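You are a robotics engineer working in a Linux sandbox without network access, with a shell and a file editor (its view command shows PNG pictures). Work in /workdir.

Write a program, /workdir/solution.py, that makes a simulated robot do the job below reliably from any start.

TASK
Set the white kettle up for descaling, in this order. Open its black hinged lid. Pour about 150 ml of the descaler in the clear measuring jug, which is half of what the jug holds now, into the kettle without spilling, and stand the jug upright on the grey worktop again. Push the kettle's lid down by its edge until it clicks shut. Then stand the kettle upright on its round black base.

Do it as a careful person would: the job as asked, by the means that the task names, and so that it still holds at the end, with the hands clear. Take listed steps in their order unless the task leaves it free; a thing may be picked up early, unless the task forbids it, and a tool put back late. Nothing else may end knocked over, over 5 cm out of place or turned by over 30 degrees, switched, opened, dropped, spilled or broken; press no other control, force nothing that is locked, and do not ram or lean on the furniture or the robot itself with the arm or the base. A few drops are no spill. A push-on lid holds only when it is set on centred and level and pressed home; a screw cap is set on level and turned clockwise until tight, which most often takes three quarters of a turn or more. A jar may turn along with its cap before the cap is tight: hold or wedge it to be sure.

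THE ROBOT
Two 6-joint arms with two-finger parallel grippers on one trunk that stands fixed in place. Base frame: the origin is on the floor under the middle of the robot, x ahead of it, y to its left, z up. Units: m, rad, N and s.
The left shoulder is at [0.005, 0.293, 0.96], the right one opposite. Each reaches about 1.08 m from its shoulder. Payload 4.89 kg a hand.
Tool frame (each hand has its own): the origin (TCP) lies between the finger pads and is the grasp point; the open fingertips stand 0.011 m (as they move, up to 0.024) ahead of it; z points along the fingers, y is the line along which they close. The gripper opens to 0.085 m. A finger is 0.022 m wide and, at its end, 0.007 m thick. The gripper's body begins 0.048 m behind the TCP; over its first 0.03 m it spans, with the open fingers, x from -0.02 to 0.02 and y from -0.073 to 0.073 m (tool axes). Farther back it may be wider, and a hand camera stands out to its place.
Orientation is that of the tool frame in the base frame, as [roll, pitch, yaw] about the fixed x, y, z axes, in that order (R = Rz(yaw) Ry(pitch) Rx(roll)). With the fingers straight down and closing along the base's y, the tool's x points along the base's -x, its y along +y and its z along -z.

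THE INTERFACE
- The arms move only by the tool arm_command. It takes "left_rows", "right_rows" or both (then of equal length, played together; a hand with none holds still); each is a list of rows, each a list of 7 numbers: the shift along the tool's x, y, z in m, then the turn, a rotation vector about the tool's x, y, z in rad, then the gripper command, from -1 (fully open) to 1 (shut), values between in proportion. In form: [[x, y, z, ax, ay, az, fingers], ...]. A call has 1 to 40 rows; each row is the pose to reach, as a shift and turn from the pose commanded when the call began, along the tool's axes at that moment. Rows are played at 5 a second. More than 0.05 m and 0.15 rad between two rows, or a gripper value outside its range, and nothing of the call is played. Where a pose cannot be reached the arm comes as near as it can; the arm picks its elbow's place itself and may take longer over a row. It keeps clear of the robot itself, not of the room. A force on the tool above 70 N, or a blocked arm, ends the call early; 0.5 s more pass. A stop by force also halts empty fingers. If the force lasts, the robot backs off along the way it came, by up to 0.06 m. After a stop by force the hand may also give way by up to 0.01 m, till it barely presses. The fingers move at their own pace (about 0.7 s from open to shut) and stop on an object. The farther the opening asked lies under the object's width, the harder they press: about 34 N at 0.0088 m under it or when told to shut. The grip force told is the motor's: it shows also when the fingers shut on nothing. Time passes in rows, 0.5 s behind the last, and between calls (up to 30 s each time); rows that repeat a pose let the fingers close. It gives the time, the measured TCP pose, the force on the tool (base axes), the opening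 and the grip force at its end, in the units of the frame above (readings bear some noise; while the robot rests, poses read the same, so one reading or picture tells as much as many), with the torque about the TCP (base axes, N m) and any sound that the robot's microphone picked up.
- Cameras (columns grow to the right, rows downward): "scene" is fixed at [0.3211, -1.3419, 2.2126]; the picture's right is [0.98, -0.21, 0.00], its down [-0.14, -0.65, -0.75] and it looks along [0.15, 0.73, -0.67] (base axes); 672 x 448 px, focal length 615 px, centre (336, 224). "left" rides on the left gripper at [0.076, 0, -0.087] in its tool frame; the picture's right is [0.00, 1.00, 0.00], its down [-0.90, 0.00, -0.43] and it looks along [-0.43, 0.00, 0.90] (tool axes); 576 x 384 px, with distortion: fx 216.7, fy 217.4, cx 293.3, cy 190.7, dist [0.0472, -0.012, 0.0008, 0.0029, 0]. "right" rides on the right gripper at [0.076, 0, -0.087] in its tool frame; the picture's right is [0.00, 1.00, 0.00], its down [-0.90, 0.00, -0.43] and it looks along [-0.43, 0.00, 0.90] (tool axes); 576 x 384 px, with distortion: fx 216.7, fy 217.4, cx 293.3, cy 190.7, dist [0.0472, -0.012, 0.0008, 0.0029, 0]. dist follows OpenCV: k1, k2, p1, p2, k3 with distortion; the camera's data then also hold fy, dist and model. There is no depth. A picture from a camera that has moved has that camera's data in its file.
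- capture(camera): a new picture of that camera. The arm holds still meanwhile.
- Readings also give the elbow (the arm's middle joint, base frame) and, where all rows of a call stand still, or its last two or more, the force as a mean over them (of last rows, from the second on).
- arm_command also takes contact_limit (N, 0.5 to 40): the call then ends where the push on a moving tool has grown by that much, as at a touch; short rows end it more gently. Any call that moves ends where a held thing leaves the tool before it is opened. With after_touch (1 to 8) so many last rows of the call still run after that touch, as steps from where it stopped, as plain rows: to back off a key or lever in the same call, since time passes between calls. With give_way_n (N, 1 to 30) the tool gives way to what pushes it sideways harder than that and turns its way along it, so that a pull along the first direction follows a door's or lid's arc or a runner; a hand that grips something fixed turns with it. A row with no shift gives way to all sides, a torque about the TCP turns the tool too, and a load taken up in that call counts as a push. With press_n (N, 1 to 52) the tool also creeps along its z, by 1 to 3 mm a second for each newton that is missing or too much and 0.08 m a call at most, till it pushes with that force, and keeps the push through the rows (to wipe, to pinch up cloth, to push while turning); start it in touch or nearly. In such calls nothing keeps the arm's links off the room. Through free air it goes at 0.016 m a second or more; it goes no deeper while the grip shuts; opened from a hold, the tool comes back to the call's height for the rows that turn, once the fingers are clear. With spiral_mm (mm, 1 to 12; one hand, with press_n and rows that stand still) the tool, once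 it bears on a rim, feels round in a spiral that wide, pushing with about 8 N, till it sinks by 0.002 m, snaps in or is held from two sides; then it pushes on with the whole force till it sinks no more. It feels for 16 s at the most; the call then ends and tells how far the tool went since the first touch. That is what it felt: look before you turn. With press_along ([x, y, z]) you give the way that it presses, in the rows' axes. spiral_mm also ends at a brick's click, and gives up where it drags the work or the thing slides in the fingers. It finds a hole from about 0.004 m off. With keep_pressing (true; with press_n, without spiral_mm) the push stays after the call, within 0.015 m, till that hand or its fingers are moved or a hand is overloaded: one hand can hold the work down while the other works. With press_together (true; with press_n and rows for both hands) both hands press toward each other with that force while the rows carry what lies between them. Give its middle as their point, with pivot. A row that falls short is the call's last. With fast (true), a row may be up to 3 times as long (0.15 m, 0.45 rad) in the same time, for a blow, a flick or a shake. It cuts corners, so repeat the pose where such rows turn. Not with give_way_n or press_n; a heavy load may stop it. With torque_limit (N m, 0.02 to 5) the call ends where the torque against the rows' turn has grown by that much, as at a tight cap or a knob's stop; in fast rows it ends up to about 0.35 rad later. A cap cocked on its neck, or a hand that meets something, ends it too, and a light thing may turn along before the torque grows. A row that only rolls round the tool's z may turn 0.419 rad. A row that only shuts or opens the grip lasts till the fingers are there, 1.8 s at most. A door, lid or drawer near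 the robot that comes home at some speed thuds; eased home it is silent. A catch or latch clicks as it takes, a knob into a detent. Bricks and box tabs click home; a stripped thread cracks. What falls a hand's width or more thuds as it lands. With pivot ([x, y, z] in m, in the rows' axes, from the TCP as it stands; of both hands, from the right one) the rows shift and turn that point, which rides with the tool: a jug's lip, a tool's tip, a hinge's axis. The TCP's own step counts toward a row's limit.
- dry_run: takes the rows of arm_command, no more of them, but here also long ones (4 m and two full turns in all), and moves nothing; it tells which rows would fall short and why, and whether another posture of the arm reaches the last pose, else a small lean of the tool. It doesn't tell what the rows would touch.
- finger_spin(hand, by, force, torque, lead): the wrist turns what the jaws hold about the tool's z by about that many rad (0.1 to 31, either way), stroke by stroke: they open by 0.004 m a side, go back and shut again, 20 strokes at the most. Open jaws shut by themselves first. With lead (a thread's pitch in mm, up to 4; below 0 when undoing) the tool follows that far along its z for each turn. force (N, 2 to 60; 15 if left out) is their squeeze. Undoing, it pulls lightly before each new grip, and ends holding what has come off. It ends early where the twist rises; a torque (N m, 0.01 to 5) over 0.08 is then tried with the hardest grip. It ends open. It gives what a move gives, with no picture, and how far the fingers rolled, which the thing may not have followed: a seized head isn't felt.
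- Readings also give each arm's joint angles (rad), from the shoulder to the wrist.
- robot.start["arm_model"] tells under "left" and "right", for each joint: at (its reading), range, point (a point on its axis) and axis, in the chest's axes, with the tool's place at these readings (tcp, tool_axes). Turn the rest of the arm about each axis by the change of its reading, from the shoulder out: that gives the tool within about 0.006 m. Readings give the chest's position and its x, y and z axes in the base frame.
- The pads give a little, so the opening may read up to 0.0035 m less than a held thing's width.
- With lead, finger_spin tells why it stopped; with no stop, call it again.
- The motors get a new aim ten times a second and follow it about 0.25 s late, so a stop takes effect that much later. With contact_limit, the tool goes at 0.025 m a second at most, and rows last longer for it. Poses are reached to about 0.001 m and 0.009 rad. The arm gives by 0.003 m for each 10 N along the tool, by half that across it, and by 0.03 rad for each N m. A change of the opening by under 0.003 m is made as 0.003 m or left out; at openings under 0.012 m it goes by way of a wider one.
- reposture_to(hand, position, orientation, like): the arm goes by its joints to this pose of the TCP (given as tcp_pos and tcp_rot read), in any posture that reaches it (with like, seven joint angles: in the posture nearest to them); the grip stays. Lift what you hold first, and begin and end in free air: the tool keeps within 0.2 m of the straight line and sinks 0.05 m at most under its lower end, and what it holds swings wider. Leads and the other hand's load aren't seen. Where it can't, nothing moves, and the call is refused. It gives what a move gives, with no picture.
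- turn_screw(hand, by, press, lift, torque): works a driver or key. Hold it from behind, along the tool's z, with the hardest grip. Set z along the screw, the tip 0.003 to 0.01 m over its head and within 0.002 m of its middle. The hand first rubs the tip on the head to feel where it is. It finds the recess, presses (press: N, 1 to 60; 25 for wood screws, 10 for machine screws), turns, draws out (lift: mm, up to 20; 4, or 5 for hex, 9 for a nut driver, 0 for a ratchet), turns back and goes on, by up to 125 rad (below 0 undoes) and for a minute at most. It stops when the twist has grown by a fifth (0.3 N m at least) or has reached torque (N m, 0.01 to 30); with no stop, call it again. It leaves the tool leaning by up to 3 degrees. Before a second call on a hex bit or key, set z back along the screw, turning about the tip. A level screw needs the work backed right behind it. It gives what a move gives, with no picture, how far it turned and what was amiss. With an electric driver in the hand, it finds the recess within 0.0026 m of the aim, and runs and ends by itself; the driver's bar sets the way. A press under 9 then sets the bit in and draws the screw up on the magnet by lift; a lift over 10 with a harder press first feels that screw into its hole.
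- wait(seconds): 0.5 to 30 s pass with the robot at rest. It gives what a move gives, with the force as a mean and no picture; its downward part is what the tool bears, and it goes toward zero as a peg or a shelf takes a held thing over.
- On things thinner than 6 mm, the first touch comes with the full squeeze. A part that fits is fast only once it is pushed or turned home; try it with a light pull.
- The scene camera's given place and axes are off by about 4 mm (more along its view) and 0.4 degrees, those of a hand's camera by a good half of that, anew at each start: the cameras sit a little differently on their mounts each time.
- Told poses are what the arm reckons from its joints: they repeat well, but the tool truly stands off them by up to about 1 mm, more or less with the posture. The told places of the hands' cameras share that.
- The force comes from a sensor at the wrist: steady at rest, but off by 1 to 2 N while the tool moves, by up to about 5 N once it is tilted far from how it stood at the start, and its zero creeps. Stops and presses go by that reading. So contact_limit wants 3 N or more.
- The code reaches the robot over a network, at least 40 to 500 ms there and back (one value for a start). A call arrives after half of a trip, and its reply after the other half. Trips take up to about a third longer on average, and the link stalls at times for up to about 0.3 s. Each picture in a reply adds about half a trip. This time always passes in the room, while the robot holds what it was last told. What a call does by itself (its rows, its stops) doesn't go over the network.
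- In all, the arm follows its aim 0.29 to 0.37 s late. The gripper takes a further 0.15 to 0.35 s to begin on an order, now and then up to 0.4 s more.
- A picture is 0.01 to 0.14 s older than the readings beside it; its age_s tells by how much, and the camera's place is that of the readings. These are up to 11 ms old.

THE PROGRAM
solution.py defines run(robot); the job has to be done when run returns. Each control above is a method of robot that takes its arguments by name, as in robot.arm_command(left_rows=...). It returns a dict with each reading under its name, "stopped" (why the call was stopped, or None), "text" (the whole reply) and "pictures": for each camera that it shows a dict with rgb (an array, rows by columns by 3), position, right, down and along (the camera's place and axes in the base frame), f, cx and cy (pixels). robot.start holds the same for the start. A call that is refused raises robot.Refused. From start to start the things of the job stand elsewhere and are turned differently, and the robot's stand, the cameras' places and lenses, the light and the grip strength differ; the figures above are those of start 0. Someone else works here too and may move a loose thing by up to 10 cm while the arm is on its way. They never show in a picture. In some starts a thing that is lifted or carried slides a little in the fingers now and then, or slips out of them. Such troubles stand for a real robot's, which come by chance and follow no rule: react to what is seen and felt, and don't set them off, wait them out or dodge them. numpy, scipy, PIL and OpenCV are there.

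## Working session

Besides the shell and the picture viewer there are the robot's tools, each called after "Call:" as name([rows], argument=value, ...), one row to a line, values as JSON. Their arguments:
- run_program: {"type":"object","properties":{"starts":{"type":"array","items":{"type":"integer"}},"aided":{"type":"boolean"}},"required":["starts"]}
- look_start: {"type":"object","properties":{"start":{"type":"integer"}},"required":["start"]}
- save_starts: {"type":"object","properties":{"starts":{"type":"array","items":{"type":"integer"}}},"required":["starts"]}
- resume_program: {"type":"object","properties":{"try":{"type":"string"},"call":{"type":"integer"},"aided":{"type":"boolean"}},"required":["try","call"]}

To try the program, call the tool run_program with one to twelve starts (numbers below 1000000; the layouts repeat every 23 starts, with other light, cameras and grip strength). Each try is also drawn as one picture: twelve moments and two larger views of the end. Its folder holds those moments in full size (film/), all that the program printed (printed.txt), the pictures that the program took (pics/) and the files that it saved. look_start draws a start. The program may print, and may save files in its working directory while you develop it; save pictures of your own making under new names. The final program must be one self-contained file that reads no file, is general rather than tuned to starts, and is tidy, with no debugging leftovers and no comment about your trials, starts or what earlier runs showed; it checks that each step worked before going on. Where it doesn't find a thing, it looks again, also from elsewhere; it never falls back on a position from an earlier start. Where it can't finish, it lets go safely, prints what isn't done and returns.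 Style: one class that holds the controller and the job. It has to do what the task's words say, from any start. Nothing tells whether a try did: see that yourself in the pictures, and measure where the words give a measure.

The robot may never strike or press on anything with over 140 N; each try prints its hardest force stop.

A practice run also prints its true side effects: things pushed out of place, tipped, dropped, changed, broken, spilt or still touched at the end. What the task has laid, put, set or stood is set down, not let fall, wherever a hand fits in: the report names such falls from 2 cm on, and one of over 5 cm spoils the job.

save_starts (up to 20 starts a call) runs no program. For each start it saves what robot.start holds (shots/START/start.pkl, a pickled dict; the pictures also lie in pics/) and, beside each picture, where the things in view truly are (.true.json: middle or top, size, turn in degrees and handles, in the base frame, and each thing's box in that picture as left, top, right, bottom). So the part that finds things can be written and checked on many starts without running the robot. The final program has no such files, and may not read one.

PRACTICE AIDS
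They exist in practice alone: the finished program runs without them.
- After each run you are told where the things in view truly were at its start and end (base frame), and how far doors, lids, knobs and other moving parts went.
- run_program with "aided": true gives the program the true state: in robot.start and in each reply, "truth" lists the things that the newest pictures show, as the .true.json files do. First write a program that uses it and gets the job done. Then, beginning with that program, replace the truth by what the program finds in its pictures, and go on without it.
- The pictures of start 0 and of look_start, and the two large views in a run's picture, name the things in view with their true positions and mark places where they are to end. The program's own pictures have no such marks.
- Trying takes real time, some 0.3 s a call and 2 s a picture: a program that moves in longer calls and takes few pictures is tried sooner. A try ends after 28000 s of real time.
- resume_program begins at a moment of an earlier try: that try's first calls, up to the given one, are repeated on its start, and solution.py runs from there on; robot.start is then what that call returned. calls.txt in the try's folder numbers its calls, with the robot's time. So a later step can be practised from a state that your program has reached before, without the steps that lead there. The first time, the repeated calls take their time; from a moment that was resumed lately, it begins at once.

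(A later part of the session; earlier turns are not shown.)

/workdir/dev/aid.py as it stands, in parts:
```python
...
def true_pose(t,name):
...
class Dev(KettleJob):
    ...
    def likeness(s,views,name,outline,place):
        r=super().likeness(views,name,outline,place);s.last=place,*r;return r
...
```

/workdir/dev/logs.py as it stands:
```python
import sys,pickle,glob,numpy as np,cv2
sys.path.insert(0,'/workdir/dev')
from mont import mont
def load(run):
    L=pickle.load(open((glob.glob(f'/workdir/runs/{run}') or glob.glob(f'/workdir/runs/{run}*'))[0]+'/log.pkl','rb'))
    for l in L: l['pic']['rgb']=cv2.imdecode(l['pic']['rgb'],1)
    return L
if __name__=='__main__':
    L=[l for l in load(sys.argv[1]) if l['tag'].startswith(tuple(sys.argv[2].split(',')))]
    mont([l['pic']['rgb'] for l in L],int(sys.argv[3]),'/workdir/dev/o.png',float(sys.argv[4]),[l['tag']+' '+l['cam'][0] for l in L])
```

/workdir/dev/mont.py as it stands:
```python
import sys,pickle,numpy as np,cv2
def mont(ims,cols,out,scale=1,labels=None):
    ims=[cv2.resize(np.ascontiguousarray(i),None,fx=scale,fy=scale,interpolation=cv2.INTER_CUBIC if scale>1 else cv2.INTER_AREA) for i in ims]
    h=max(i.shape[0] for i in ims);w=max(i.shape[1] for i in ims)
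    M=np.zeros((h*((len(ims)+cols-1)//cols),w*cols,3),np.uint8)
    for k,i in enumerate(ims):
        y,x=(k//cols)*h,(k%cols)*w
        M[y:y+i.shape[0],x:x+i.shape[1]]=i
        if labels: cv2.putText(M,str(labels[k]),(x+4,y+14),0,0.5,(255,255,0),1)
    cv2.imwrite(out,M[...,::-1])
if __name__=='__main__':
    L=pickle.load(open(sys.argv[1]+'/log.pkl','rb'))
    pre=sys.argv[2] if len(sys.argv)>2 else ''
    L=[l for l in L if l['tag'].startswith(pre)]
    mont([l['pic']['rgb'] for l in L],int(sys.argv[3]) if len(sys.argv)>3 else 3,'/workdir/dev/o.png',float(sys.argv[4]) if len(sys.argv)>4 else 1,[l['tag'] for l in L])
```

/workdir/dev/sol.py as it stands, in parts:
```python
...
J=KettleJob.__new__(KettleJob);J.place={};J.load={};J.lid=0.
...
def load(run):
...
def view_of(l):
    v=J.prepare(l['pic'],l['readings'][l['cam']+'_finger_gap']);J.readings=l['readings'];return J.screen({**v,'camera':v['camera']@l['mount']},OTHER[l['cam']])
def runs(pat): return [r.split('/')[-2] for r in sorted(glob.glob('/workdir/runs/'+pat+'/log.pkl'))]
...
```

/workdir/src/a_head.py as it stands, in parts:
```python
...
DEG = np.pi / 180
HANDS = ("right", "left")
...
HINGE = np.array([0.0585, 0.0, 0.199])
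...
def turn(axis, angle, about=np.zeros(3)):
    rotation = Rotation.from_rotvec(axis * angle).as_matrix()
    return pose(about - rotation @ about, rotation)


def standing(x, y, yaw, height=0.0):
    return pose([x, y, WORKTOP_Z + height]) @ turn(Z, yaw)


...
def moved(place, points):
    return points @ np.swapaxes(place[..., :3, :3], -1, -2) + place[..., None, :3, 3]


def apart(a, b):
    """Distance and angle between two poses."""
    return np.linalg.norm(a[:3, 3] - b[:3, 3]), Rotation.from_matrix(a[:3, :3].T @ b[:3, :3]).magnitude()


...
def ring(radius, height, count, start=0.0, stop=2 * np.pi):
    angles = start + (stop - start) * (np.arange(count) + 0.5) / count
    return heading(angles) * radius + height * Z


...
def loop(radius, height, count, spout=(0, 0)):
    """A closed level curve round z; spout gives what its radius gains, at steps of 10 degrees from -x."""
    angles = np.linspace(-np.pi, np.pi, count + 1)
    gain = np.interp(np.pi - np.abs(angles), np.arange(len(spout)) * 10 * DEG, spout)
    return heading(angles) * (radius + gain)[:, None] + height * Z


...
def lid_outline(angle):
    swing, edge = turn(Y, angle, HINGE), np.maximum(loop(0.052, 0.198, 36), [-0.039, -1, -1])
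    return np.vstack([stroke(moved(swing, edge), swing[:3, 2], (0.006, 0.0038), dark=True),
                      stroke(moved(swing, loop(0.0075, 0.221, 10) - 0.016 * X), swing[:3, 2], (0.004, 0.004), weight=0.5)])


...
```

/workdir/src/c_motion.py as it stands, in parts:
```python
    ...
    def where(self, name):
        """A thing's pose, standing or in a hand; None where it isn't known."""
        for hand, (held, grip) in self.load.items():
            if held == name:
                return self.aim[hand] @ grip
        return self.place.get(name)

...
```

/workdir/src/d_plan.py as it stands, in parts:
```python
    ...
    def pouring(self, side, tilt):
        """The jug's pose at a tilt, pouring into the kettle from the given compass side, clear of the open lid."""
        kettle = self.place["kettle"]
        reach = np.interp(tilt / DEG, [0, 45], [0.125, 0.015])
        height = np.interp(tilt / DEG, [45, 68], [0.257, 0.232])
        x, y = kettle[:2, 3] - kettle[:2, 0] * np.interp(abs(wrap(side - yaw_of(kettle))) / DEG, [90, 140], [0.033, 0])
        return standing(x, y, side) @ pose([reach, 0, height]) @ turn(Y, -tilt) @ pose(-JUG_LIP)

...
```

View /workdir/runs/050_start1010/film.png

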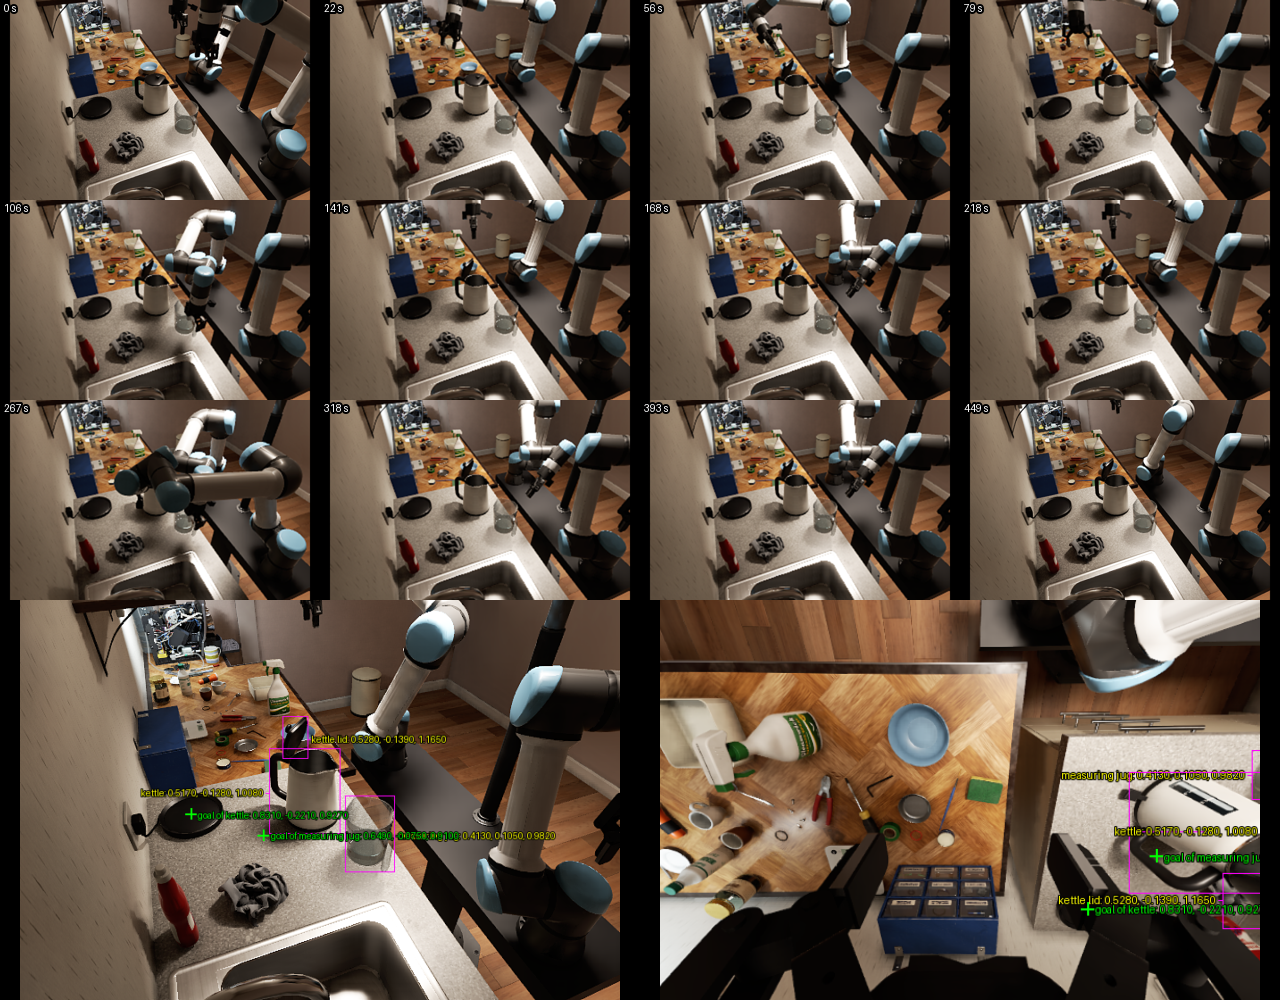

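```bash
cd /workdir; ls runs/050_start1010 runs/050_start1010/pics | head -80; head -60 runs/050_start1010/calls.txt | cut -c1-220; cat dev/aid.py; cat dev/show.py
```

```text
runs/050_start1010:
calls.txt
film
film.png
pics
printed.txt
solution.py

runs/050_start1010/pics:
000_left.json
000_left.png
000_right.json
000_right.png
000_scene.json
000_scene.png
004_right.json
004_right.png
008_left.json
008_left.png
012_right.json
012_right.png
015_right.json
015_right.png
026_right.json
026_right.png
029_right.json
029_right.png
033_left.json
033_left.png
037_right.json
037_right.png
040_right.json
040_right.png
044_right.json
044_right.png
049_right.json
049_right.png
052_left.json
052_left.png
054_right.json
054_right.png
057_right.json
057_right.png
066_right.json
066_right.png
069_left.json
069_left.png
074_right.json
074_right.png
077_right.json
077_right.png
080_right.json
080_right.png
085_right.json
085_right.png
088_left.json
088_left.png
090_right.json
090_right.png
092_right.json
092_right.png
101_right.json
101_right.png
104_left.json
104_left.png
108_right.json
108_right.png
110_right.json
110_right.png
114_right.json
114_right.png
118_right.json
118_right.png
121_left.json
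121_left.png
123_right.json
123_right.png
125_right.json
125_right.png
133_right.json
1 4.0 s arm_command
2 6.0 s arm_command
3 6.3 s capture
4 10.0 s arm_command
5 13.3 s arm_command
6 13.8 s capture
7 17.4 s arm_command
8 22.0 s arm_command
9 22.4 s capture
10 34.5 s arm_command
11 35.1 s capture
12 37.2 s arm_command
13 41.4 s arm_command
14 43.9 s arm_command
15 49.8 s arm_command
16 52.1 s arm_command
17 56.2 s arm_command
18 60.3 s arm_command
19 60.7 s capture
20 63.5 s arm_command
21 63.9 s capture
22 67.8 s arm_command
23 71.0 s arm_command
24 71.5 s capture
25 75.1 s arm_command
26 79.1 s arm_command
27 79.5 s capture
28 91.9 s arm_command
29 92.2 s capture
30 96.5 s arm_command
31 99.6 s arm_command
32 100.0 s capture
33 102.0 s arm_command
34 106.2 s arm_command
35 108.4 s arm_command
36 108.8 s capture
37 114.7 s arm_command
38 115.0 s capture
39 119.0 s arm_command
40 119.5 s capture
41 122.9 s arm_command
42 123.3 s capture
43 125.3 s arm_command
44 126.9 s arm_command
45 128.5 s arm_command
46 132.6 s arm_command
47 137.3 s arm_command
48 140.8 s arm_command
49 141.1 s capture
50 144.7 s arm_command
51 147.9 s arm_command
52 148.3 s capture
53 151.9 s arm_command
54 156.7 s arm_command
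55 157.0 s capture
56 168.2 s arm_command
57 168.5 s capture
58 173.6 s arm_command
59 176.8 s arm_command
60 177.3 s capture
import pickle,time
def kabsch(A,B):
    A=np.array(A,float);B=np.array(B,float);a,b=A.mean(0),B.mean(0);U,_,V=np.linalg.svd((B-b).T@(A-a));R=U@np.diag([1,1,np.linalg.det(U@V)])@V;return pose(b-R@a,R)
def true_pose(t,name):
    if name=='base':
        b=t['kettle base'];p=b.get('top') or b['centre'];return standing(p[0],p[1],0)
    if name=='jug':
        j=t['measuring jug'];c=np.array(j['centre']);y=j['yaw']*DEG
        if j['tilt']==0 and j['foot_top_z'][0]<0.912:
            p=c-0.0145*heading(y);return standing(p[0],p[1],y)
        d=unit(np.array(j['handles'][0])-c);side=unit(np.cross(Z,d));R=np.stack([d,side,np.cross(d,side)],1)@turn(Y,np.arctan2(0.0075,0.081))[:3,:3]
        return pose(c-R@[0.0145,0,0.0725],R)
    k=t['kettle'];l=t['kettle lid'];y=k['yaw']*DEG
    if k['tilt']==0 and k['foot_top_z'][0]<0.912:
        p=np.array(k['centre'])-0.0285*heading(y);return standing(p[0],p[1],y)
    A=[(0.0285,0,0.098),(0.1225,0,0.113),HINGE,HINGE+0.1*Y];B=[k['centre'],k['handles'][0],l['pivot'],np.array(l['pivot'])+0.1*unit(np.array(l['axis']))]
    if abs(l['now'])<1: A.append((-0.016,0,0.222));B.append(l['handles'][0])
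    return kabsch(A,B)
class Dev(KettleJob):
    """the real program, recording pictures and, where given, the truth"""
    def __init__(s,robot):
        s.truth={};s.log=[];s.ev=[];s.tag='';super().__init__(robot);s.note(robot.start)
    def note(s,r):
        for t in r.get('truth') or []: s.truth[t['name']]=t
        return super().note(r)
    def say(s,*a): s.ev.append('%5.0f '%s.readings['time']+' '.join(map(str,a)))
    def record(s,cam,pic):
        pic={**pic,'rgb':cv2.imencode('.png',pic['rgb'])[1]}
        s.log.append(dict(tag=s.tag,cam=cam,pic=pic,truth=dict(s.truth),fresh=[t['name'] for t in s.readings.get('truth') or []],readings={k:v for k,v in s.readings.items() if k not in('pictures','truth','arm_model','text')},
            place=dict(s.place),load=dict(s.load),lid=s.lid,corner=s.corner,aim=dict(s.aim)))
    def snap(s,cam):
        import sys;s.tag='/'.join(sys._getframe(k).f_code.co_name for k in(3,2,1))
        v=super().snap(cam);s.record(cam,s.readings['pictures'][cam]);v['n']=len(s.log)-1;return v
    def likeness(s,views,name,outline,place):
        r=super().likeness(views,name,outline,place);s.last=place,*r;return r
    def tell(s,what,name,views,before):
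        F,q,sh=s.last;f=lambda D:'[%d %d %d|%.1f %.1f %.1f]'%(*np.round(D[:3,3]*1000),*Rotation.from_matrix(D[:3,:3]).as_rotvec()/DEG)
        held=[h for h in s.load if s.load[h][0]==name];out=[what,s.tag[:-5],views[-1]['n'],name+'*'*len(held),'q%.2f/%.0f'%(q,sh)]
        if before is not None: out+=['mv',f(inv(before)@F)]
        with contextlib.suppress(KeyError): out+=['err',f(inv(true_pose(s.truth,name))@F)]
        s.say(*out,*['gap%.1f/%.0f'%(s.gap(h)*1000,s.readings[h+'_gripper_force']) for h in held])
    def search(s,name,views):
        ok=super().search(name,views)
        if ok: s.likeness(views,name,s.outline(name),s.place[name])
        s.tell('search' if ok else 'MISS',name,views,None);return ok
    def refit(s,name,views):
        before=s.where(name);ok=super().refit(name,views);s.tell('fit' if ok else 'NOFIT',name,views,before);return ok
    def check_lid(s,views):
        super().check_lid(views);s.say('lid %d q%.2f/%.0f'%(s.lid>0,*s.last[1:]),s.truth.get('kettle lid',{}).get('now',''))
    def follow(s,hand,poses,*a,**k):
        before=s.aim[hand]
        try: r=super().follow(hand,poses,*a,**k)
        except Trouble as t:
            s.say('FOLLOW',t,hand,'from',s.inverse(hand,before[None]).round(2),'to',s.inverse(hand,np.array(poses[-1:])).round(2),'at',np.round(s.readings[hand+'_joint angles'],2),'other',np.round(s.joints(OTHER[hand]),2),repr(s.readings['text'][:300]),'\n',s.inverse(hand,np.array(poses)).round(2)[::max(1,len(poses)//10)]);raise
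        if r: import sys;s.say('touch',sys._getframe(1).f_code.co_name,sys._getframe(2).f_code.co_name,'short %.1f'%(apart(poses[-1],s.tool(hand))[0]*1000),s.force(hand))
        return r
    def recover(s):
        s.say('RECOVER');super().recover()
    def level_evidence(s,view,jug):
        e=super().level_evidence(view,jug);k=e.argmax();s.say('level tilt %.1f'%(tilt_of(jug)/DEG),AMOUNTS[k],'%.1f/%.1f'%(e[k],e[np.abs(AMOUNTS-AMOUNTS[k])>16].max()));return e
    def gauge(s,hand,side,expected,doubt):
        r=super().gauge(hand,side,expected,doubt);s.say('GAUGE expected %.0f read %.0f'%(expected,r));return r
    def tip(s,hand,side,tilt):
        if tilt>50*DEG: s.say('tip %.1f'%(tilt/DEG))
        super().tip(hand,side,tilt)
    def save(s):
        pickle.dump(s.log,open('log.pkl','wb'));open('events.txt','w').write('\n'.join(s.ev)+'\n')
class Mocked(KettleJob):
    def __init__(s,robot):
        s.truth={t['name']:t for t in robot.start['truth']};super().__init__(robot);s.inside=300
    def find_mount(s,*a): pass
    def snap(s,cam): return None
    def match(s,*a): return [0],[0]
    def find_corner(s,views):
        w=s.truth['sink unit worktop']['top'];s.corner=(w[0]-0.311,w[1]-0.29);return True
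    def search(s,name,views):
        if name not in s.place: s.place[name]=true_pose(s.truth,name)
        return True
    def confirm(s,*a,**k): pass
    def refit(s,*a): return True
    def check_lid(s,*a): pass
    def level_evidence(s,view,jug): return -np.abs(AMOUNTS-s.inside)
    def tip(s,hand,side,tilt):
        super().tip(hand,side,tilt)
        if tilt>50*DEG: s.inside=min(s.inside,s.volume(tilt,JUG_LIP[2]-JUG_WEIR*np.tan(tilt)))
    def watch(s,hand,*a):
        super().watch(hand,*a);print('W' if apart(s.aim[OTHER[hand]],s.rest_pose(OTHER[hand]))[0]>0.001 else 'blind',end=' ')
    def make_easy(s,*steps):
        a=s.place['kettle'];super().make_easy(*steps)
        if a is not s.place['kettle']: print('slide%d'%len(steps),end=' ')
def dump_jug(s):
    """practice only: empties the jug on the worktop, so that the report tells what was left in it"""
    jug=s.place['jug'];R=[]
    def arc(x,y,a): return [standing(x,y,a)@pose([0,0,0.25])@turn(Y,-t)@pose(-JUG_LIP) for t in np.linspace(0,95*DEG,14)]
    for hand,f in itertools.product(HANDS,(1,-1)):
        grip=frame(JUG_GRIP,-Z-0.06*X,f*Y);e=s.ease(hand,through([jug@grip,JUG_LIFT@jug@grip]),gap=0.07,near='jug')
        if e>=0: R+=[(min(e,s.ease(hand,through(np.array([JUG_LIFT@jug]+arc(*p,a))@grip),gap=0.05,load=('jug',inv(grip)))),(hand,grip,arc(*p,a))) for a in np.arange(0,360,20)*DEG for p in[(0.5,0),(0.5,-0.1),(0.55,0.05)]]
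    hand,grip,P=s.need(s.best(R),'dump')
    s.take(hand,'jug',grip,0.07,(0.04,0.058));s.load[hand]='jug',inv(grip);s.carry(hand,[JUG_LIFT@jug]);s.carry(hand,P);s.pause(10)
def run(robot):
    if type(robot).__name__=='Mock': return Mocked(robot).run()
    s=Dev(robot)
    for c,p in robot.start['pictures'].items(): s.tag='start';s.record(c,p)
    try:
        s.run()
        if DUMP: dump_jug(s)
    finally: s.save()
DUMP=False
_route=KettleJob.route
def _timed(s,hand,goal,narrow=False):
    t=time.time();r=_route(s,hand,goal,narrow);t=time.time()-t
    if r is None or t>1 or narrow: print("N"*narrow+'route%s%.1f'%('X' if r is None else '',t),end=' ')
    return r
Mocked.route=_timed
import sys;sys.path.insert(0,'/workdir/dev')
from sol import *
L=load(sys.argv[1]);ims=[]
idx=[int(i) for i in sys.argv[2].split(',')];names=sys.argv[3].split(',') if len(sys.argv)>3 and sys.argv[3] else []
for i in idx:
    l=L[i];v=view_of(l);J.place={};J.load={};items=[]
    for n in names:
        with contextlib.suppress(KeyError): items.append((n,J.outline(n,LID_OPEN*(l['truth']['kettle lid']['now']>40)),true_pose(l['truth'],n)))
    ims.append(overlay(v,items,2) if names else v['rgb'])
mont(ims,int(sys.argv[4]) if len(sys.argv)>4 else 3,'/workdir/dev/o.png',float(sys.argv[5]) if len(sys.argv)>5 else (0.55 if names else 1.1),['%d %s'%(i,L[i]['tag']) for i in idx])
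```

```bash
cd /workdir; cat dev/sol.py; python3 - <<'E'
import cv2,numpy as np
P='runs/050_start1010/pics/'
ims=[cv2.imread(P+n) for n in ['015_right.png','026_right.png','029_right.png','044_right.png','052_left.png','054_right.png']]
cv2.imwrite('dev/o.png',np.vstack([np.hstack(ims[:3]),np.hstack(ims[3:])]))
E
cat runs/050_start1010/pics/026_right.json
```

```text
import sys,numpy as np
sys.path.insert(0,'/workdir/dev')
from logs import load
from mont import mont
import glob
_src=''.join(open(f).read() for f in sorted(glob.glob('/workdir/src/*.py')))+open('/workdir/dev/aid.py').read()
exec(compile(_src,'sol','exec'),globals())
np.set_printoptions(precision=4,suppress=True,linewidth=170)
def toolof(l,h): return pose(l['readings'][h+'_tcp_pos'],Rotation.from_euler('xyz',l['readings'][h+'_tcp_rot']).as_matrix())
def vec(D): return np.r_[D[:3,3]*1000,Rotation.from_matrix(D[:3,:3]).as_rotvec()/DEG]
import model
J=KettleJob.__new__(KettleJob);J.place={};J.load={};J.lid=0.
import os
_load=load
def load(run):
    L=_load(run);f='/tmp/mount_%s.pkl'%run.split('start')[-1]
    if not os.path.exists(f):
        K=KettleJob.__new__(KettleJob);K.place={};K.load={};K.lid=0.;M={}
        for l in L[:3]:
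            if l['cam'] in HANDS: K.readings=l['readings'];M[l['cam']]=K.find_mount(l['cam'],l['pic'])
        pickle.dump(M,open(f,'wb'))
    M=pickle.load(open(f,'rb'))
    for l in L: l['mount']=M.get(l['cam']);l['run']=run
    return L
def view_of(l):
    v=J.prepare(l['pic'],l['readings'][l['cam']+'_finger_gap']);J.readings=l['readings'];return J.screen({**v,'camera':v['camera']@l['mount']},OTHER[l['cam']])
def runs(pat): return [r.split('/')[-2] for r in sorted(glob.glob('/workdir/runs/'+pat+'/log.pkl'))]
TN={'kettle':'kettle','jug':'measuring jug','base':'kettle base'}
def overlay(v,items,scale=2,crop=None):
    im=cv2.resize(v['rgb'],None,fx=scale,fy=scale,interpolation=cv2.INTER_CUBIC);pts=[]
    for n,ol,T in items:
        u,w,d,wt=J.trace(v,n,ol,T[None])
        for x,y,a,k in zip(u[0],w[0],d[0],wt[0]):
            if k>0.1:
                c=np.array([x+.5,y+.5])*scale-.5;n=np.array([np.cos(a*15*DEG),np.sin(a*15*DEG)]);pts.append(c)
                cv2.line(im,tuple((c*16).astype(int)),tuple(((c+4*n)*16).astype(int)),(255,0,255),1,cv2.LINE_AA,4);cv2.circle(im,tuple((c*16).astype(int)),20,(0,255,0),-1,cv2.LINE_AA,4)
    if crop and pts:
        c=(np.min(pts,0)+np.max(pts,0))/2;x=int(np.clip(c[0]-crop[0]/2,0,im.shape[1]-crop[0]));y=int(np.clip(c[1]-crop[1]/2,0,im.shape[0]-crop[1]));im=im[y:y+crop[1],x:x+crop[0]]
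    return im
{"position": [0.3568, -0.1652, 1.3082], "right": [-0.4079, 0.913, -0.0025], "down": [0.6502, 0.2924, 0.7012], "along": [0.641, 0.2844, -0.713], "f": 216.7, "cx": 293.3, "cy": 190.7, "fy": 217.4, "dist": [0.0472, -0.012, 0.0008, 0.0029, 0], "model": "radial", "age_s": 0.034}
```

View /workdir/dev/o.png

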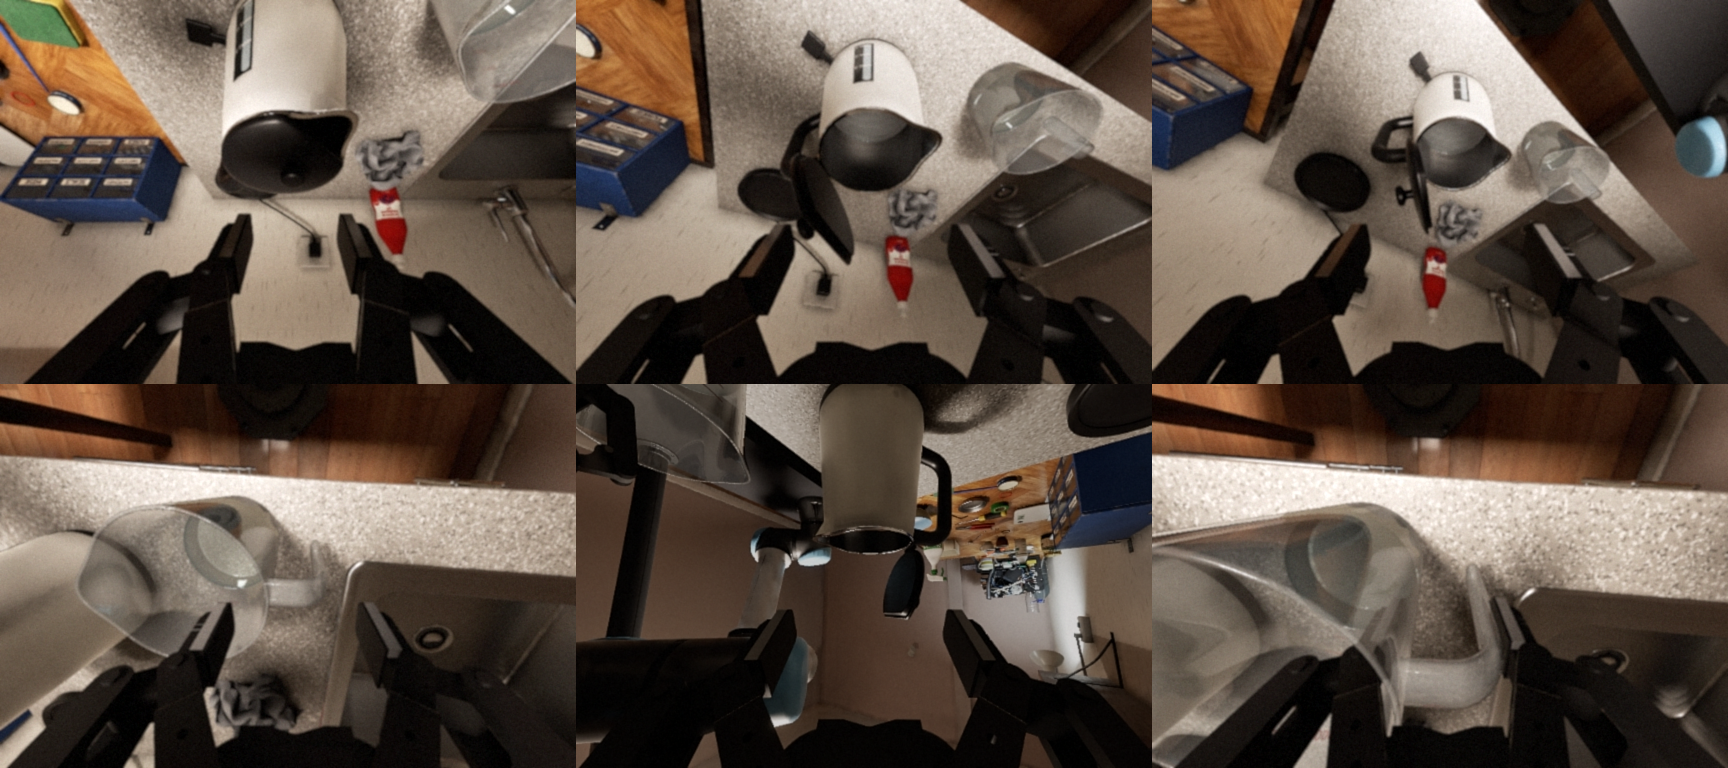

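```bash
cd /workdir; cat dev/ed.py dev/logs.py; ls runs | awk -F_ '{print $1}' | uniq -c | tr '\n' ' '; ls runs/04[016]*/log.pkl | wc -l; grep -n "LID\b\|LID\[\|self.lid\|LID_OPEN" src/*.py | cut -c1-170
```

```text
def sub(f,a,b):
    s=open(f).read();assert s.count(a)==1,(f,a,s.count(a));open(f,'w').write(s.replace(a,b))
def between(f,a,b,new):
    s=open(f).read();i=s.index(a);j=s.index(b,i);open(f,'w').write(s[:i]+new+s[j:])
import sys,pickle,glob,numpy as np,cv2
sys.path.insert(0,'/workdir/dev')
from mont import mont
def load(run):
    L=pickle.load(open((glob.glob(f'/workdir/runs/{run}') or glob.glob(f'/workdir/runs/{run}*'))[0]+'/log.pkl','rb'))
    for l in L: l['pic']['rgb']=cv2.imdecode(l['pic']['rgb'],1)
    return L
if __name__=='__main__':
    L=[l for l in load(sys.argv[1]) if l['tag'].startswith(tuple(sys.argv[2].split(',')))]
    mont([l['pic']['rgb'] for l in L],int(sys.argv[3]),'/workdir/dev/o.png',float(sys.argv[4]),[l['tag']+' '+l['cam'][0] for l in L])
      1 002       1 004       1 005       1 006       1 007       1 008       1 009       1 010       1 011       6 012       6 013       1 014       1 015       1 016       1 017       6 018       6 019       3 020       2 021       1 022       2 023       4 024       6 025       3 026       2 027       2 028       2 029       2 030       1 031       1 032       1 033       2 034       2 035       2 036       2 037       1 038       1 039       8 040      12 041       1 042       6 043       1 044       2 045       6 046       6 047       4 048       4 049      12 050 26
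src/a_head.py:30:LID_OPEN = 82 * DEG
src/a_head.py:196:LID = {angle: lid_outline(angle) for angle in (0.0, LID_OPEN)}
src/b_arm.py:12:        self.lid = 0.0
src/b_arm.py:91:        if name == "kettle" and self.lid > 0.5:
src/b_arm.py:140:        kept = self.place, self.lid
src/b_arm.py:141:        self.place, self.lid = {**self.place, **places}, self.lid if lid is None else lid
src/b_arm.py:143:        self.place, self.lid = kept
src/c_motion.py:172:        lid = turn(Y, self.lid, HINGE) @ pose(HINGE * Z)
src/d_plan.py:19:        swing = np.array([self.place["kettle"] @ turn(Y, angle, HINGE) @ grip for angle in np.linspace(0, LID_OPEN - DEG, 24)])
src/d_plan.py:40:            tool = turn(Y, -15 * DEG + (lean + 15 * DEG) * angle / LID_OPEN) @ frame(np.zeros(3), -Z, flip * X)
src/d_plan.py:42:        arc = np.array([at(angle) for angle in np.linspace(LID_OPEN, 7 * DEG, 20)])
src/d_plan.py:198:        for hand, flip in itertools.product(HANDS, (1,) if self.lid else (1, -1)):
src/d_plan.py:200:            grip = turn(Y, 30 * DEG if self.lid else 0, bar) @ frame(bar, -Z, flip * X)
src/e_vision.py:125:            return np.vstack([ROUND_PARTS[name], RIMS[name][(RIMS[name][:, 0] < -0.04) | (self.lid > 0)], HANDLES[name], LID[self.lid]])
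src/e_vision.py:162:        for lid in LID if name == "kettle" else [self.lid]:
src/e_vision.py:221:        with self.supposing(lid=LID_OPEN):
src/e_vision.py:222:            likeness, shown = self.likeness(views, "kettle", LID[LID_OPEN], self.where("kettle"))
src/e_vision.py:224:            self.lid = LID_OPEN * (likeness > (0.17 if self.lid else 0.26))
src/f_job.py:160:        if not self.lid:
src/f_job.py:201:        if self.lid:
src/f_job.py:203:        self.make_easy((self.plan_opening, 0), (self.plan_shutting, LID_OPEN), (self.plan_pouring, LID_OPEN), (self.plan_carrying, 0))
src/f_job.py:207:        self.lid = LID_OPEN
src/f_job.py:210:        if not self.lid:
src/f_job.py:217:            self.make_easy((self.plan_pouring, LID_OPEN))
src/f_job.py:240:        if not self.lid:
src/f_job.py:242:        self.make_easy((self.plan_shutting, LID_OPEN))
src/f_job.py:249:        self.lid = 0.0
src/f_job.py:252:        if self.lid or not (pressed or "click" in self.heard):
```

```bash
cd /workdir; cat > dev/tlid.py <<'E'
import sys;sys.path.insert(0,'/workdir/dev')
from sol import *
A=np.arange(0,87,2)*DEG
out=[]
for r in runs(sys.argv[1]):
    L=load(r)
    for i,l in enumerate(L):
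        if l['cam'] not in HANDS or not any(k in l['tag'] for k in('inspect/look','check_kettle','survey')): continue
        if 'kettle' not in l['place'] or 'kettle lid' not in l['fresh']: continue
        nxt=L[min(i+1,len(L)-1)]
        v=view_of(l);J.place={'kettle':nxt['place']['kettle']};J.load={}
        if apart(J.place['kettle'],true_pose(l['truth'],'kettle'))[0]>0.01: continue
        S=[]
        for a in A:
            J.lid=a;S.append(J.likeness([v],'kettle',lid_outline(a),J.place['kettle']))
        out.append((r,i,l['tag'],l['truth']['kettle lid']['now'],np.array(S)))
pickle.dump(out,open('/tmp/lid_%s.pkl'%sys.argv[2],'wb'))
E
(python3 dev/tlid.py '040*' a &  python3 dev/tlid.py '041*' b; wait; python3 dev/tlid.py '046*' c); python3 - <<'E'
import pickle,numpy as np
D=sum([pickle.load(open(f'/tmp/lid_{k}.pkl','rb')) for k in 'abc'],[])
A=np.arange(0,87,2)
print(len(D))
import collections
G=collections.defaultdict(list)
for r,i,tag,now,S in D:
    ev=(S[:,0]-0.1)*S[:,1];k=ev.argmax()
    G[(tag.split('/')[0] if 'check_kettle' not in tag else 'ck',round(now/41))].append((A[k],now,S[k,0],S[k,1],ev[k],ev[np.abs(A-now)>8].max(),ev[np.abs(A-now)<=2].max(),r,i))
for g,R in G.items():
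    print(g,len(R),collections.Counter(int(r[0]) for r in R))
    print('  like',np.percentile([r[2] for r in R],[0,5,50]).round(2),'shown',np.percentile([r[3] for r in R],[0,5,50]).round(0),'ev',np.percentile([r[6] for r in R],[0,5,50]).round(1),'other',np.percentile([r[5] for r in R],[50,95,100]).round(1))
    for r in R:
        if abs(r[0]-r[1])>3: print('   ',np.round(r[:7],2),r[7:])
E
```

```text
289
('inspect', 0) 48 Counter({2: 35, 0: 9, 4: 4})
  like [0.24 0.32 0.4 ] shown [37. 37. 38.] ev [ 2.5  8.2 11.3] other [2.  4.1 4.8]
    [ 4.   -0.    0.24 37.47  5.33  1.46  2.55] ('040_start8', 28)
    [ 4.   -0.    0.38 37.47 10.64  4.37 10.46] ('041_start57', 7)
    [ 4.   -0.    0.4  37.19 11.12  3.58  9.67] ('046_start108', 7)
    [ 4.   -0.    0.48 37.78 14.44  4.82 14.  ] ('046_start92', 7)
('inspect', 2) 84 Counter({0: 45, 82: 17, 2: 5, 84: 5, 8: 2, 80: 2, 78: 1, 62: 1, 20: 1, 22: 1, 14: 1, 10: 1, 12: 1, 6: 1})
  like [0.   0.   0.17] shown [0. 0. 3.] ev [-0.3  0.  -0. ] other [0.3 5.8 8.5]
    [ 0. 82.  0.  0. -0. -0. -0.] ('040_start10', 10)
    [ 0. 82.  0.  0. -0. -0. -0.] ('040_start10', 20)
    [ 0.  81.8  0.   0.  -0.  -0.  -0. ] ('040_start10', 43)
    [ 0. 82.  0.  0. -0. -0. -0.] ('040_start12', 10)
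    [ 0.  81.8  0.   0.  -0.  -0.  -0. ] ('040_start12', 33)
    [ 0.   82.    0.28 37.9   6.74  6.74  5.4 ] ('040_start18', 9)
    [ 0. 82.  0.  0. -0. -0. -0.] ('040_start18', 10)
    [ 0.  81.8  0.   0.  -0.  -0.  -0. ] ('040_start18', 33)
    [ 0.   82.    0.23 37.5   4.72  4.72  3.94] ('040_start19', 7)
    [ 0.   82.    0.32 13.42  2.97  2.97 -0.  ] ('040_start19', 8)
    [ 2.   82.    0.23 37.63  5.02  5.02  4.71] ('040_start20', 9)
    [ 0.   82.    0.13  3.56  0.09  0.09 -0.  ] ('040_start20', 10)
    [ 0.   81.8   0.15  2.27  0.1   0.1  -0.  ] ('040_start20', 33)
    [78.  82.   0.   0.  -0.  -0.2 -0. ] ('040_start21', 8)
    [62.  81.8  0.   0.  -0.  -0.  -0. ] ('040_start21', 26)
    [ 0. 82.  0.  0. -0. -0. -0.] ('040_start22', 10)
    [ 0.  81.8  0.   0.  -0.  -0.  -0. ] ('040_start22', 33)
    [ 0. 82.  0.  0. -0. -0. -0.] ('040_start8', 8)
    [ 0.  81.8  0.   0.  -0.  -0.  -0. ] ('040_start8', 26)
    [ 8. 82.  0.  0. -0. -0. -0.] ('041_start46', 10)
    [ 0.   81.8   0.44  2.07  0.7   0.7  -0.  ] ('041_start46', 33)
    [ 0.   82.    0.46  8.61  3.06  3.06 -0.28] ('041_start47', 9)
    [ 8.   81.8   0.34  7.1   1.7   1.7  -0.28] ('041_start47', 32)
    [ 0. 82.  0.  0. -0. -0. -0.] ('041_start48', 10)
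    [ 0. 82.  0.  0. -0. -0. -0.] ('041_start48', 22)
    [ 0.  81.8  0.   0.  -0.  -0.  -0. ] ('041_start48', 45)
    [20. 82.  0.  0. -0. -0. -0.] ('041_start49', 10)
    [ 0.   81.8   0.19  8.55  0.78  0.78 -0.  ] ('041_start49', 33)
    [ 0. 82.  0.  0. -0. -0. -0.] ('041_start50', 13)
    [ 0.  81.8  0.   0.  -0.  -0.  -0. ] ('041_start50', 36)
    [ 2.   82.    0.32 37.79  8.23  8.23  7.22] ('041_start51', 7)
    [ 0. 82.  0.  0. -0. -0. -0.] ('041_start51', 8)
    [ 0.  81.8  0.   0.  -0.  -0.  -0. ] ('041_start51', 31)
    [ 0.   82.    0.15  7.45  0.41  0.41 -0.  ] ('041_start52', 10)
    [22.   81.8   0.28  0.99  0.18  0.18 -0.  ] ('041_start52', 33)
    [ 0.  81.8  0.   0.  -0.  -0.  -0. ] ('041_start53', 12)
    [ 0.  81.8  0.   0.  -0.  -0.  -0. ] ('041_start53', 24)
    [ 0.  81.8  0.   0.  -0.  -0.  -0. ] ('041_start53', 47)
    [ 0. 82.  0.  0. -0. -0. -0.] ('041_start55', 10)
    [ 0.  81.8  0.   0.  -0.  -0.  -0. ] ('041_start55', 33)
    [ 0. 82.  0.  0. -0. -0. -0.] ('041_start57', 10)
    [ 0.  81.8  0.   0.  -0.  -0.  -0. ] ('041_start57', 33)
    [ 0.  81.9  0.   0.  -0.  -0.  -0. ] ('041_start60', 10)
    [ 0.  81.8  0.   0.  -0.  -0.  -0. ] ('041_start60', 28)
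    [ 0. 82.  0.  0. -0. -0. -0.] ('041_start61', 10)
    [ 2.   81.8   0.54  3.95  1.74  1.74 -0.  ] ('041_start61', 33)
    [ 1.40e+01  8.20e+01  1.40e-01  1.01e+00  4.00e-02  4.00e-02 -0.00e+00] ('046_start105', 10)
    [ 0.   81.8   0.24 25.06  3.49  3.49  0.75] ('046_start105', 33)
    [ 0.   81.9   0.33 37.87  8.54  8.54  6.92] ('046_start108', 9)
    [ 0.  81.9  0.   0.  -0.  -0.  -0. ] ('046_start108', 10)
    [ 2.   81.8   0.42  2.85  0.91  0.91 -0.  ] ('046_start108', 34)
    [10.   82.    0.16  4.42  0.25  0.25 -0.  ] ('046_start82', 10)
    [12.   82.    0.27  6.69  1.15  1.15 -0.  ] ('046_start82', 25)
    [ 0.   81.8   0.22 24.9   3.01  3.01  0.3 ] ('046_start82', 48)
    [ 0. 82.  0.  0. -0. -0. -0.] ('046_start85', 10)
    [ 0.   81.8   0.4   1.35  0.4   0.4  -0.  ] ('046_start85', 33)
    [ 6. 82.  0.  0. -0. -0. -0.] ('046_start92', 10)
    [ 0.   81.8   0.25  3.01  0.44  0.44 -0.  ] ('046_start92', 33)
    [ 2. 82.  0.  0. -0. -0. -0.] ('046_start99', 10)
    [ 0.  81.8  0.   0.  -0.  -0.  -0. ] ('046_start99', 33)
('ck', 2) 134 Counter({82: 94, 84: 21, 80: 11, 0: 5, 86: 3})
  like [0.28 0.35 0.48] shown [ 5. 25. 29.] ev [ 2.4  6.3 11. ] other [ 4.1  9.3 10.6]
    [86.   82.    0.38 35.66  9.86  4.56  9.42] ('040_start10', 27)
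    [86.   81.8   0.37 35.66  9.77  3.99  9.53] ('040_start10', 36)
    [86.   81.8   0.37 39.11 10.7   9.93 10.27] ('041_start46', 26)
    [ 0.   82.    0.33 31.95  7.28  7.28  6.22] ('041_start47', 16)
    [ 0.   82.    0.29 32.15  6.13  6.13  5.88] ('041_start57', 13)
    [ 0.   82.    0.29 32.14  6.14  6.14  5.75] ('041_start57', 17)
    [ 0.   82.    0.29 32.15  6.16  6.16  5.48] ('041_start57', 21)
    [ 0.   81.8   0.28 32.18  5.86  5.86  5.2 ] ('041_start57', 26)
('survey', 2) 15 Counter({82: 4, 84: 2, 0: 2, 80: 2, 86: 2, 6: 1, 42: 1, 2: 1})
  like [0.17 0.25 0.36] shown [ 3.  3. 29.] ev [ 0.  -0.   5.7] other [ 3.8  9.4 11.9]
    [ 0.   82.    0.59  2.82  1.39  1.39 -0.  ] ('040_start10', 18)
    [ 6.   82.    0.3  40.84  8.31  8.31  2.11] ('041_start48', 19)
    [42.   82.    0.17  3.55  0.24  0.24 -0.  ] ('041_start48', 21)
    [ 2.   82.    0.42 37.75 11.95 11.95  3.97] ('041_start50', 10)
    [86.   82.    0.36 12.36  3.23  0.43  2.18] ('041_start50', 11)
    [86.   82.    0.35 28.82  7.07  2.55  6.23] ('046_start82', 22)
    [ 0.   82.    0.35 25.89  6.55  6.55  3.25] ('046_start82', 23)
('survey', 0) 8 Counter({0: 4, 2: 3, 4: 1})
  like [0.   0.1  0.37] shown [ 0.  9. 33.] ev [0.  2.  8.6] other [3.4 5.6 6.1]
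    [ 4.   -0.    0.53 31.83 13.63  4.58 13.12] ('046_start105', 55)
```

```bash
cd /workdir; python3 - <<'E'
import pickle,numpy as np,collections
np.set_printoptions(precision=2,suppress=True,linewidth=200)
D=sum([pickle.load(open(f'/tmp/lid_{k}.pkl','rb')) for k in 'abc'],[])
A=np.arange(0,87,2)
G=collections.defaultdict(list)
for r,i,tag,now,S in D:
    if S[41,1]<=18: continue
    ok=(A>=24)&(A<=84)&(S[:,1]>18)
    q=np.where(ok,S[:,0],0);k=q.argmax()
    near=np.abs(A-now)<=5
    G[(tag.split('/')[0] if 'check_kettle' not in tag else 'ck',round(now/41))].append((A[k],q[k],q[near].max(),q[~near].max(),A[~near][q[~near].argmax()],r,i))
for g,R in G.items():
    print(g,len(R),sorted(collections.Counter(int(r[0]) for r in R).items()))
    print('  near',np.percentile([r[2] for r in R],[0,5,50]),'other',np.percentile([r[3] for r in R],[50,90,95,100]))
    for r in R:
        if r[3]>0.24 and r[3]>r[2]-0.05: print('   ',np.round(r[:5],2),r[5:])
for r,i,tag,now,S in D[:40:5]:
    if now>50 and S[41,1]>18: print(S[28:,0])
E
```

```text
('inspect', 0) 48 [(24, 3), (26, 1), (28, 4), (32, 13), (44, 1), (48, 1), (50, 1), (52, 2), (54, 2), (56, 4), (60, 6), (62, 2), (64, 1), (66, 1), (70, 1), (74, 1), (76, 2), (82, 1), (84, 1)]
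  near [0. 0. 0.] other [0.13 0.16 0.17 0.19]
('inspect', 2) 28 [(80, 2), (82, 20), (84, 6)]
  near [0.25 0.26 0.39] other [0.15 0.26 0.29 0.35]
    [82.    0.27  0.27  0.25 76.  ] ('040_start8', 7)
('ck', 2) 132 [(78, 1), (80, 11), (82, 99), (84, 21)]
  near [0.29 0.35 0.48] other [0.18 0.33 0.39 0.51]
    [84.    0.38  0.38  0.33 52.  ] ('041_start46', 13)
    [84.    0.39  0.39  0.36 52.  ] ('041_start46', 15)
    [84.    0.37  0.37  0.34 54.  ] ('041_start46', 26)
('survey', 2) 11 [(80, 2), (82, 7), (84, 2)]
  near [0.18 0.22 0.34] other [0.16 0.27 0.28 0.29]
('survey', 0) 5 [(24, 3), (32, 1), (46, 1)]
  near [0. 0. 0.] other [0.11 0.18 0.19 0.2 ]
[0.1  0.11 0.12 0.13 0.15 0.15 0.18 0.21 0.21 0.2  0.19 0.21 0.29 0.36 0.31 0.38]
[0.05 0.07 0.08 0.1  0.13 0.2  0.24 0.27 0.31 0.39 0.49 0.57 0.58 0.59 0.58 0.56]
[0.05 0.05 0.04 0.04 0.05 0.06 0.07 0.11 0.15 0.13 0.17 0.25 0.51 0.72 0.54 0.31]
[0.02 0.04 0.03 0.04 0.05 0.03 0.02 0.03 0.05 0.07 0.23 0.16 0.23 0.26 0.11 0.08]
```

```bash
cd /workdir; python3 - <<'E'
import sys;sys.path.insert(0,'/workdir/dev')
from sol import *
J.place={'kettle':standing(0.5,0,0)}
def disc(a):
    P=np.vstack([np.maximum(ring(r,z,48),[-0.045,-1,-1]) for r in(0.058,0.04,0.02) for z in(0.194,0.202)])
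    return moved(J.place['kettle']@turn(Y,a,HINGE),P)
H=np.vstack([loop(0.05+0.069*z,z,72,(0.0115,0.0088,0.0022,0.0005,0) if z>0.13 else (0,0)) for z in np.linspace(0,0.145,20)])
print('side  '+' '.join('%5d'%a for a in(82,78,74,70,66,60)))
for s in(0,30,45,60,75,90):
    P=np.vstack([moved(J.pouring(np.pi+s*DEG,t*DEG),H) for t in range(0,76,5)])
    print('%4d  '%s+' '.join('%5.1f'%(1000*cdist(P,disc(a*DEG)).min()) for a in(82,78,74,70,66,60)))
E
```

```text
side     82    78    74    70    66    60
   0   60.9  55.4  50.0  44.5  39.1  31.1
  30   39.3  33.6  28.1  22.6  17.2   9.5
  45   26.5  21.1  15.6  10.6   5.6   2.2
  60   19.9  14.1   9.1   4.8   3.1   2.0
  75   14.3   7.8   2.1   2.2   1.4   1.2
  90   12.2   5.8   1.7   1.2   0.8   1.2
```

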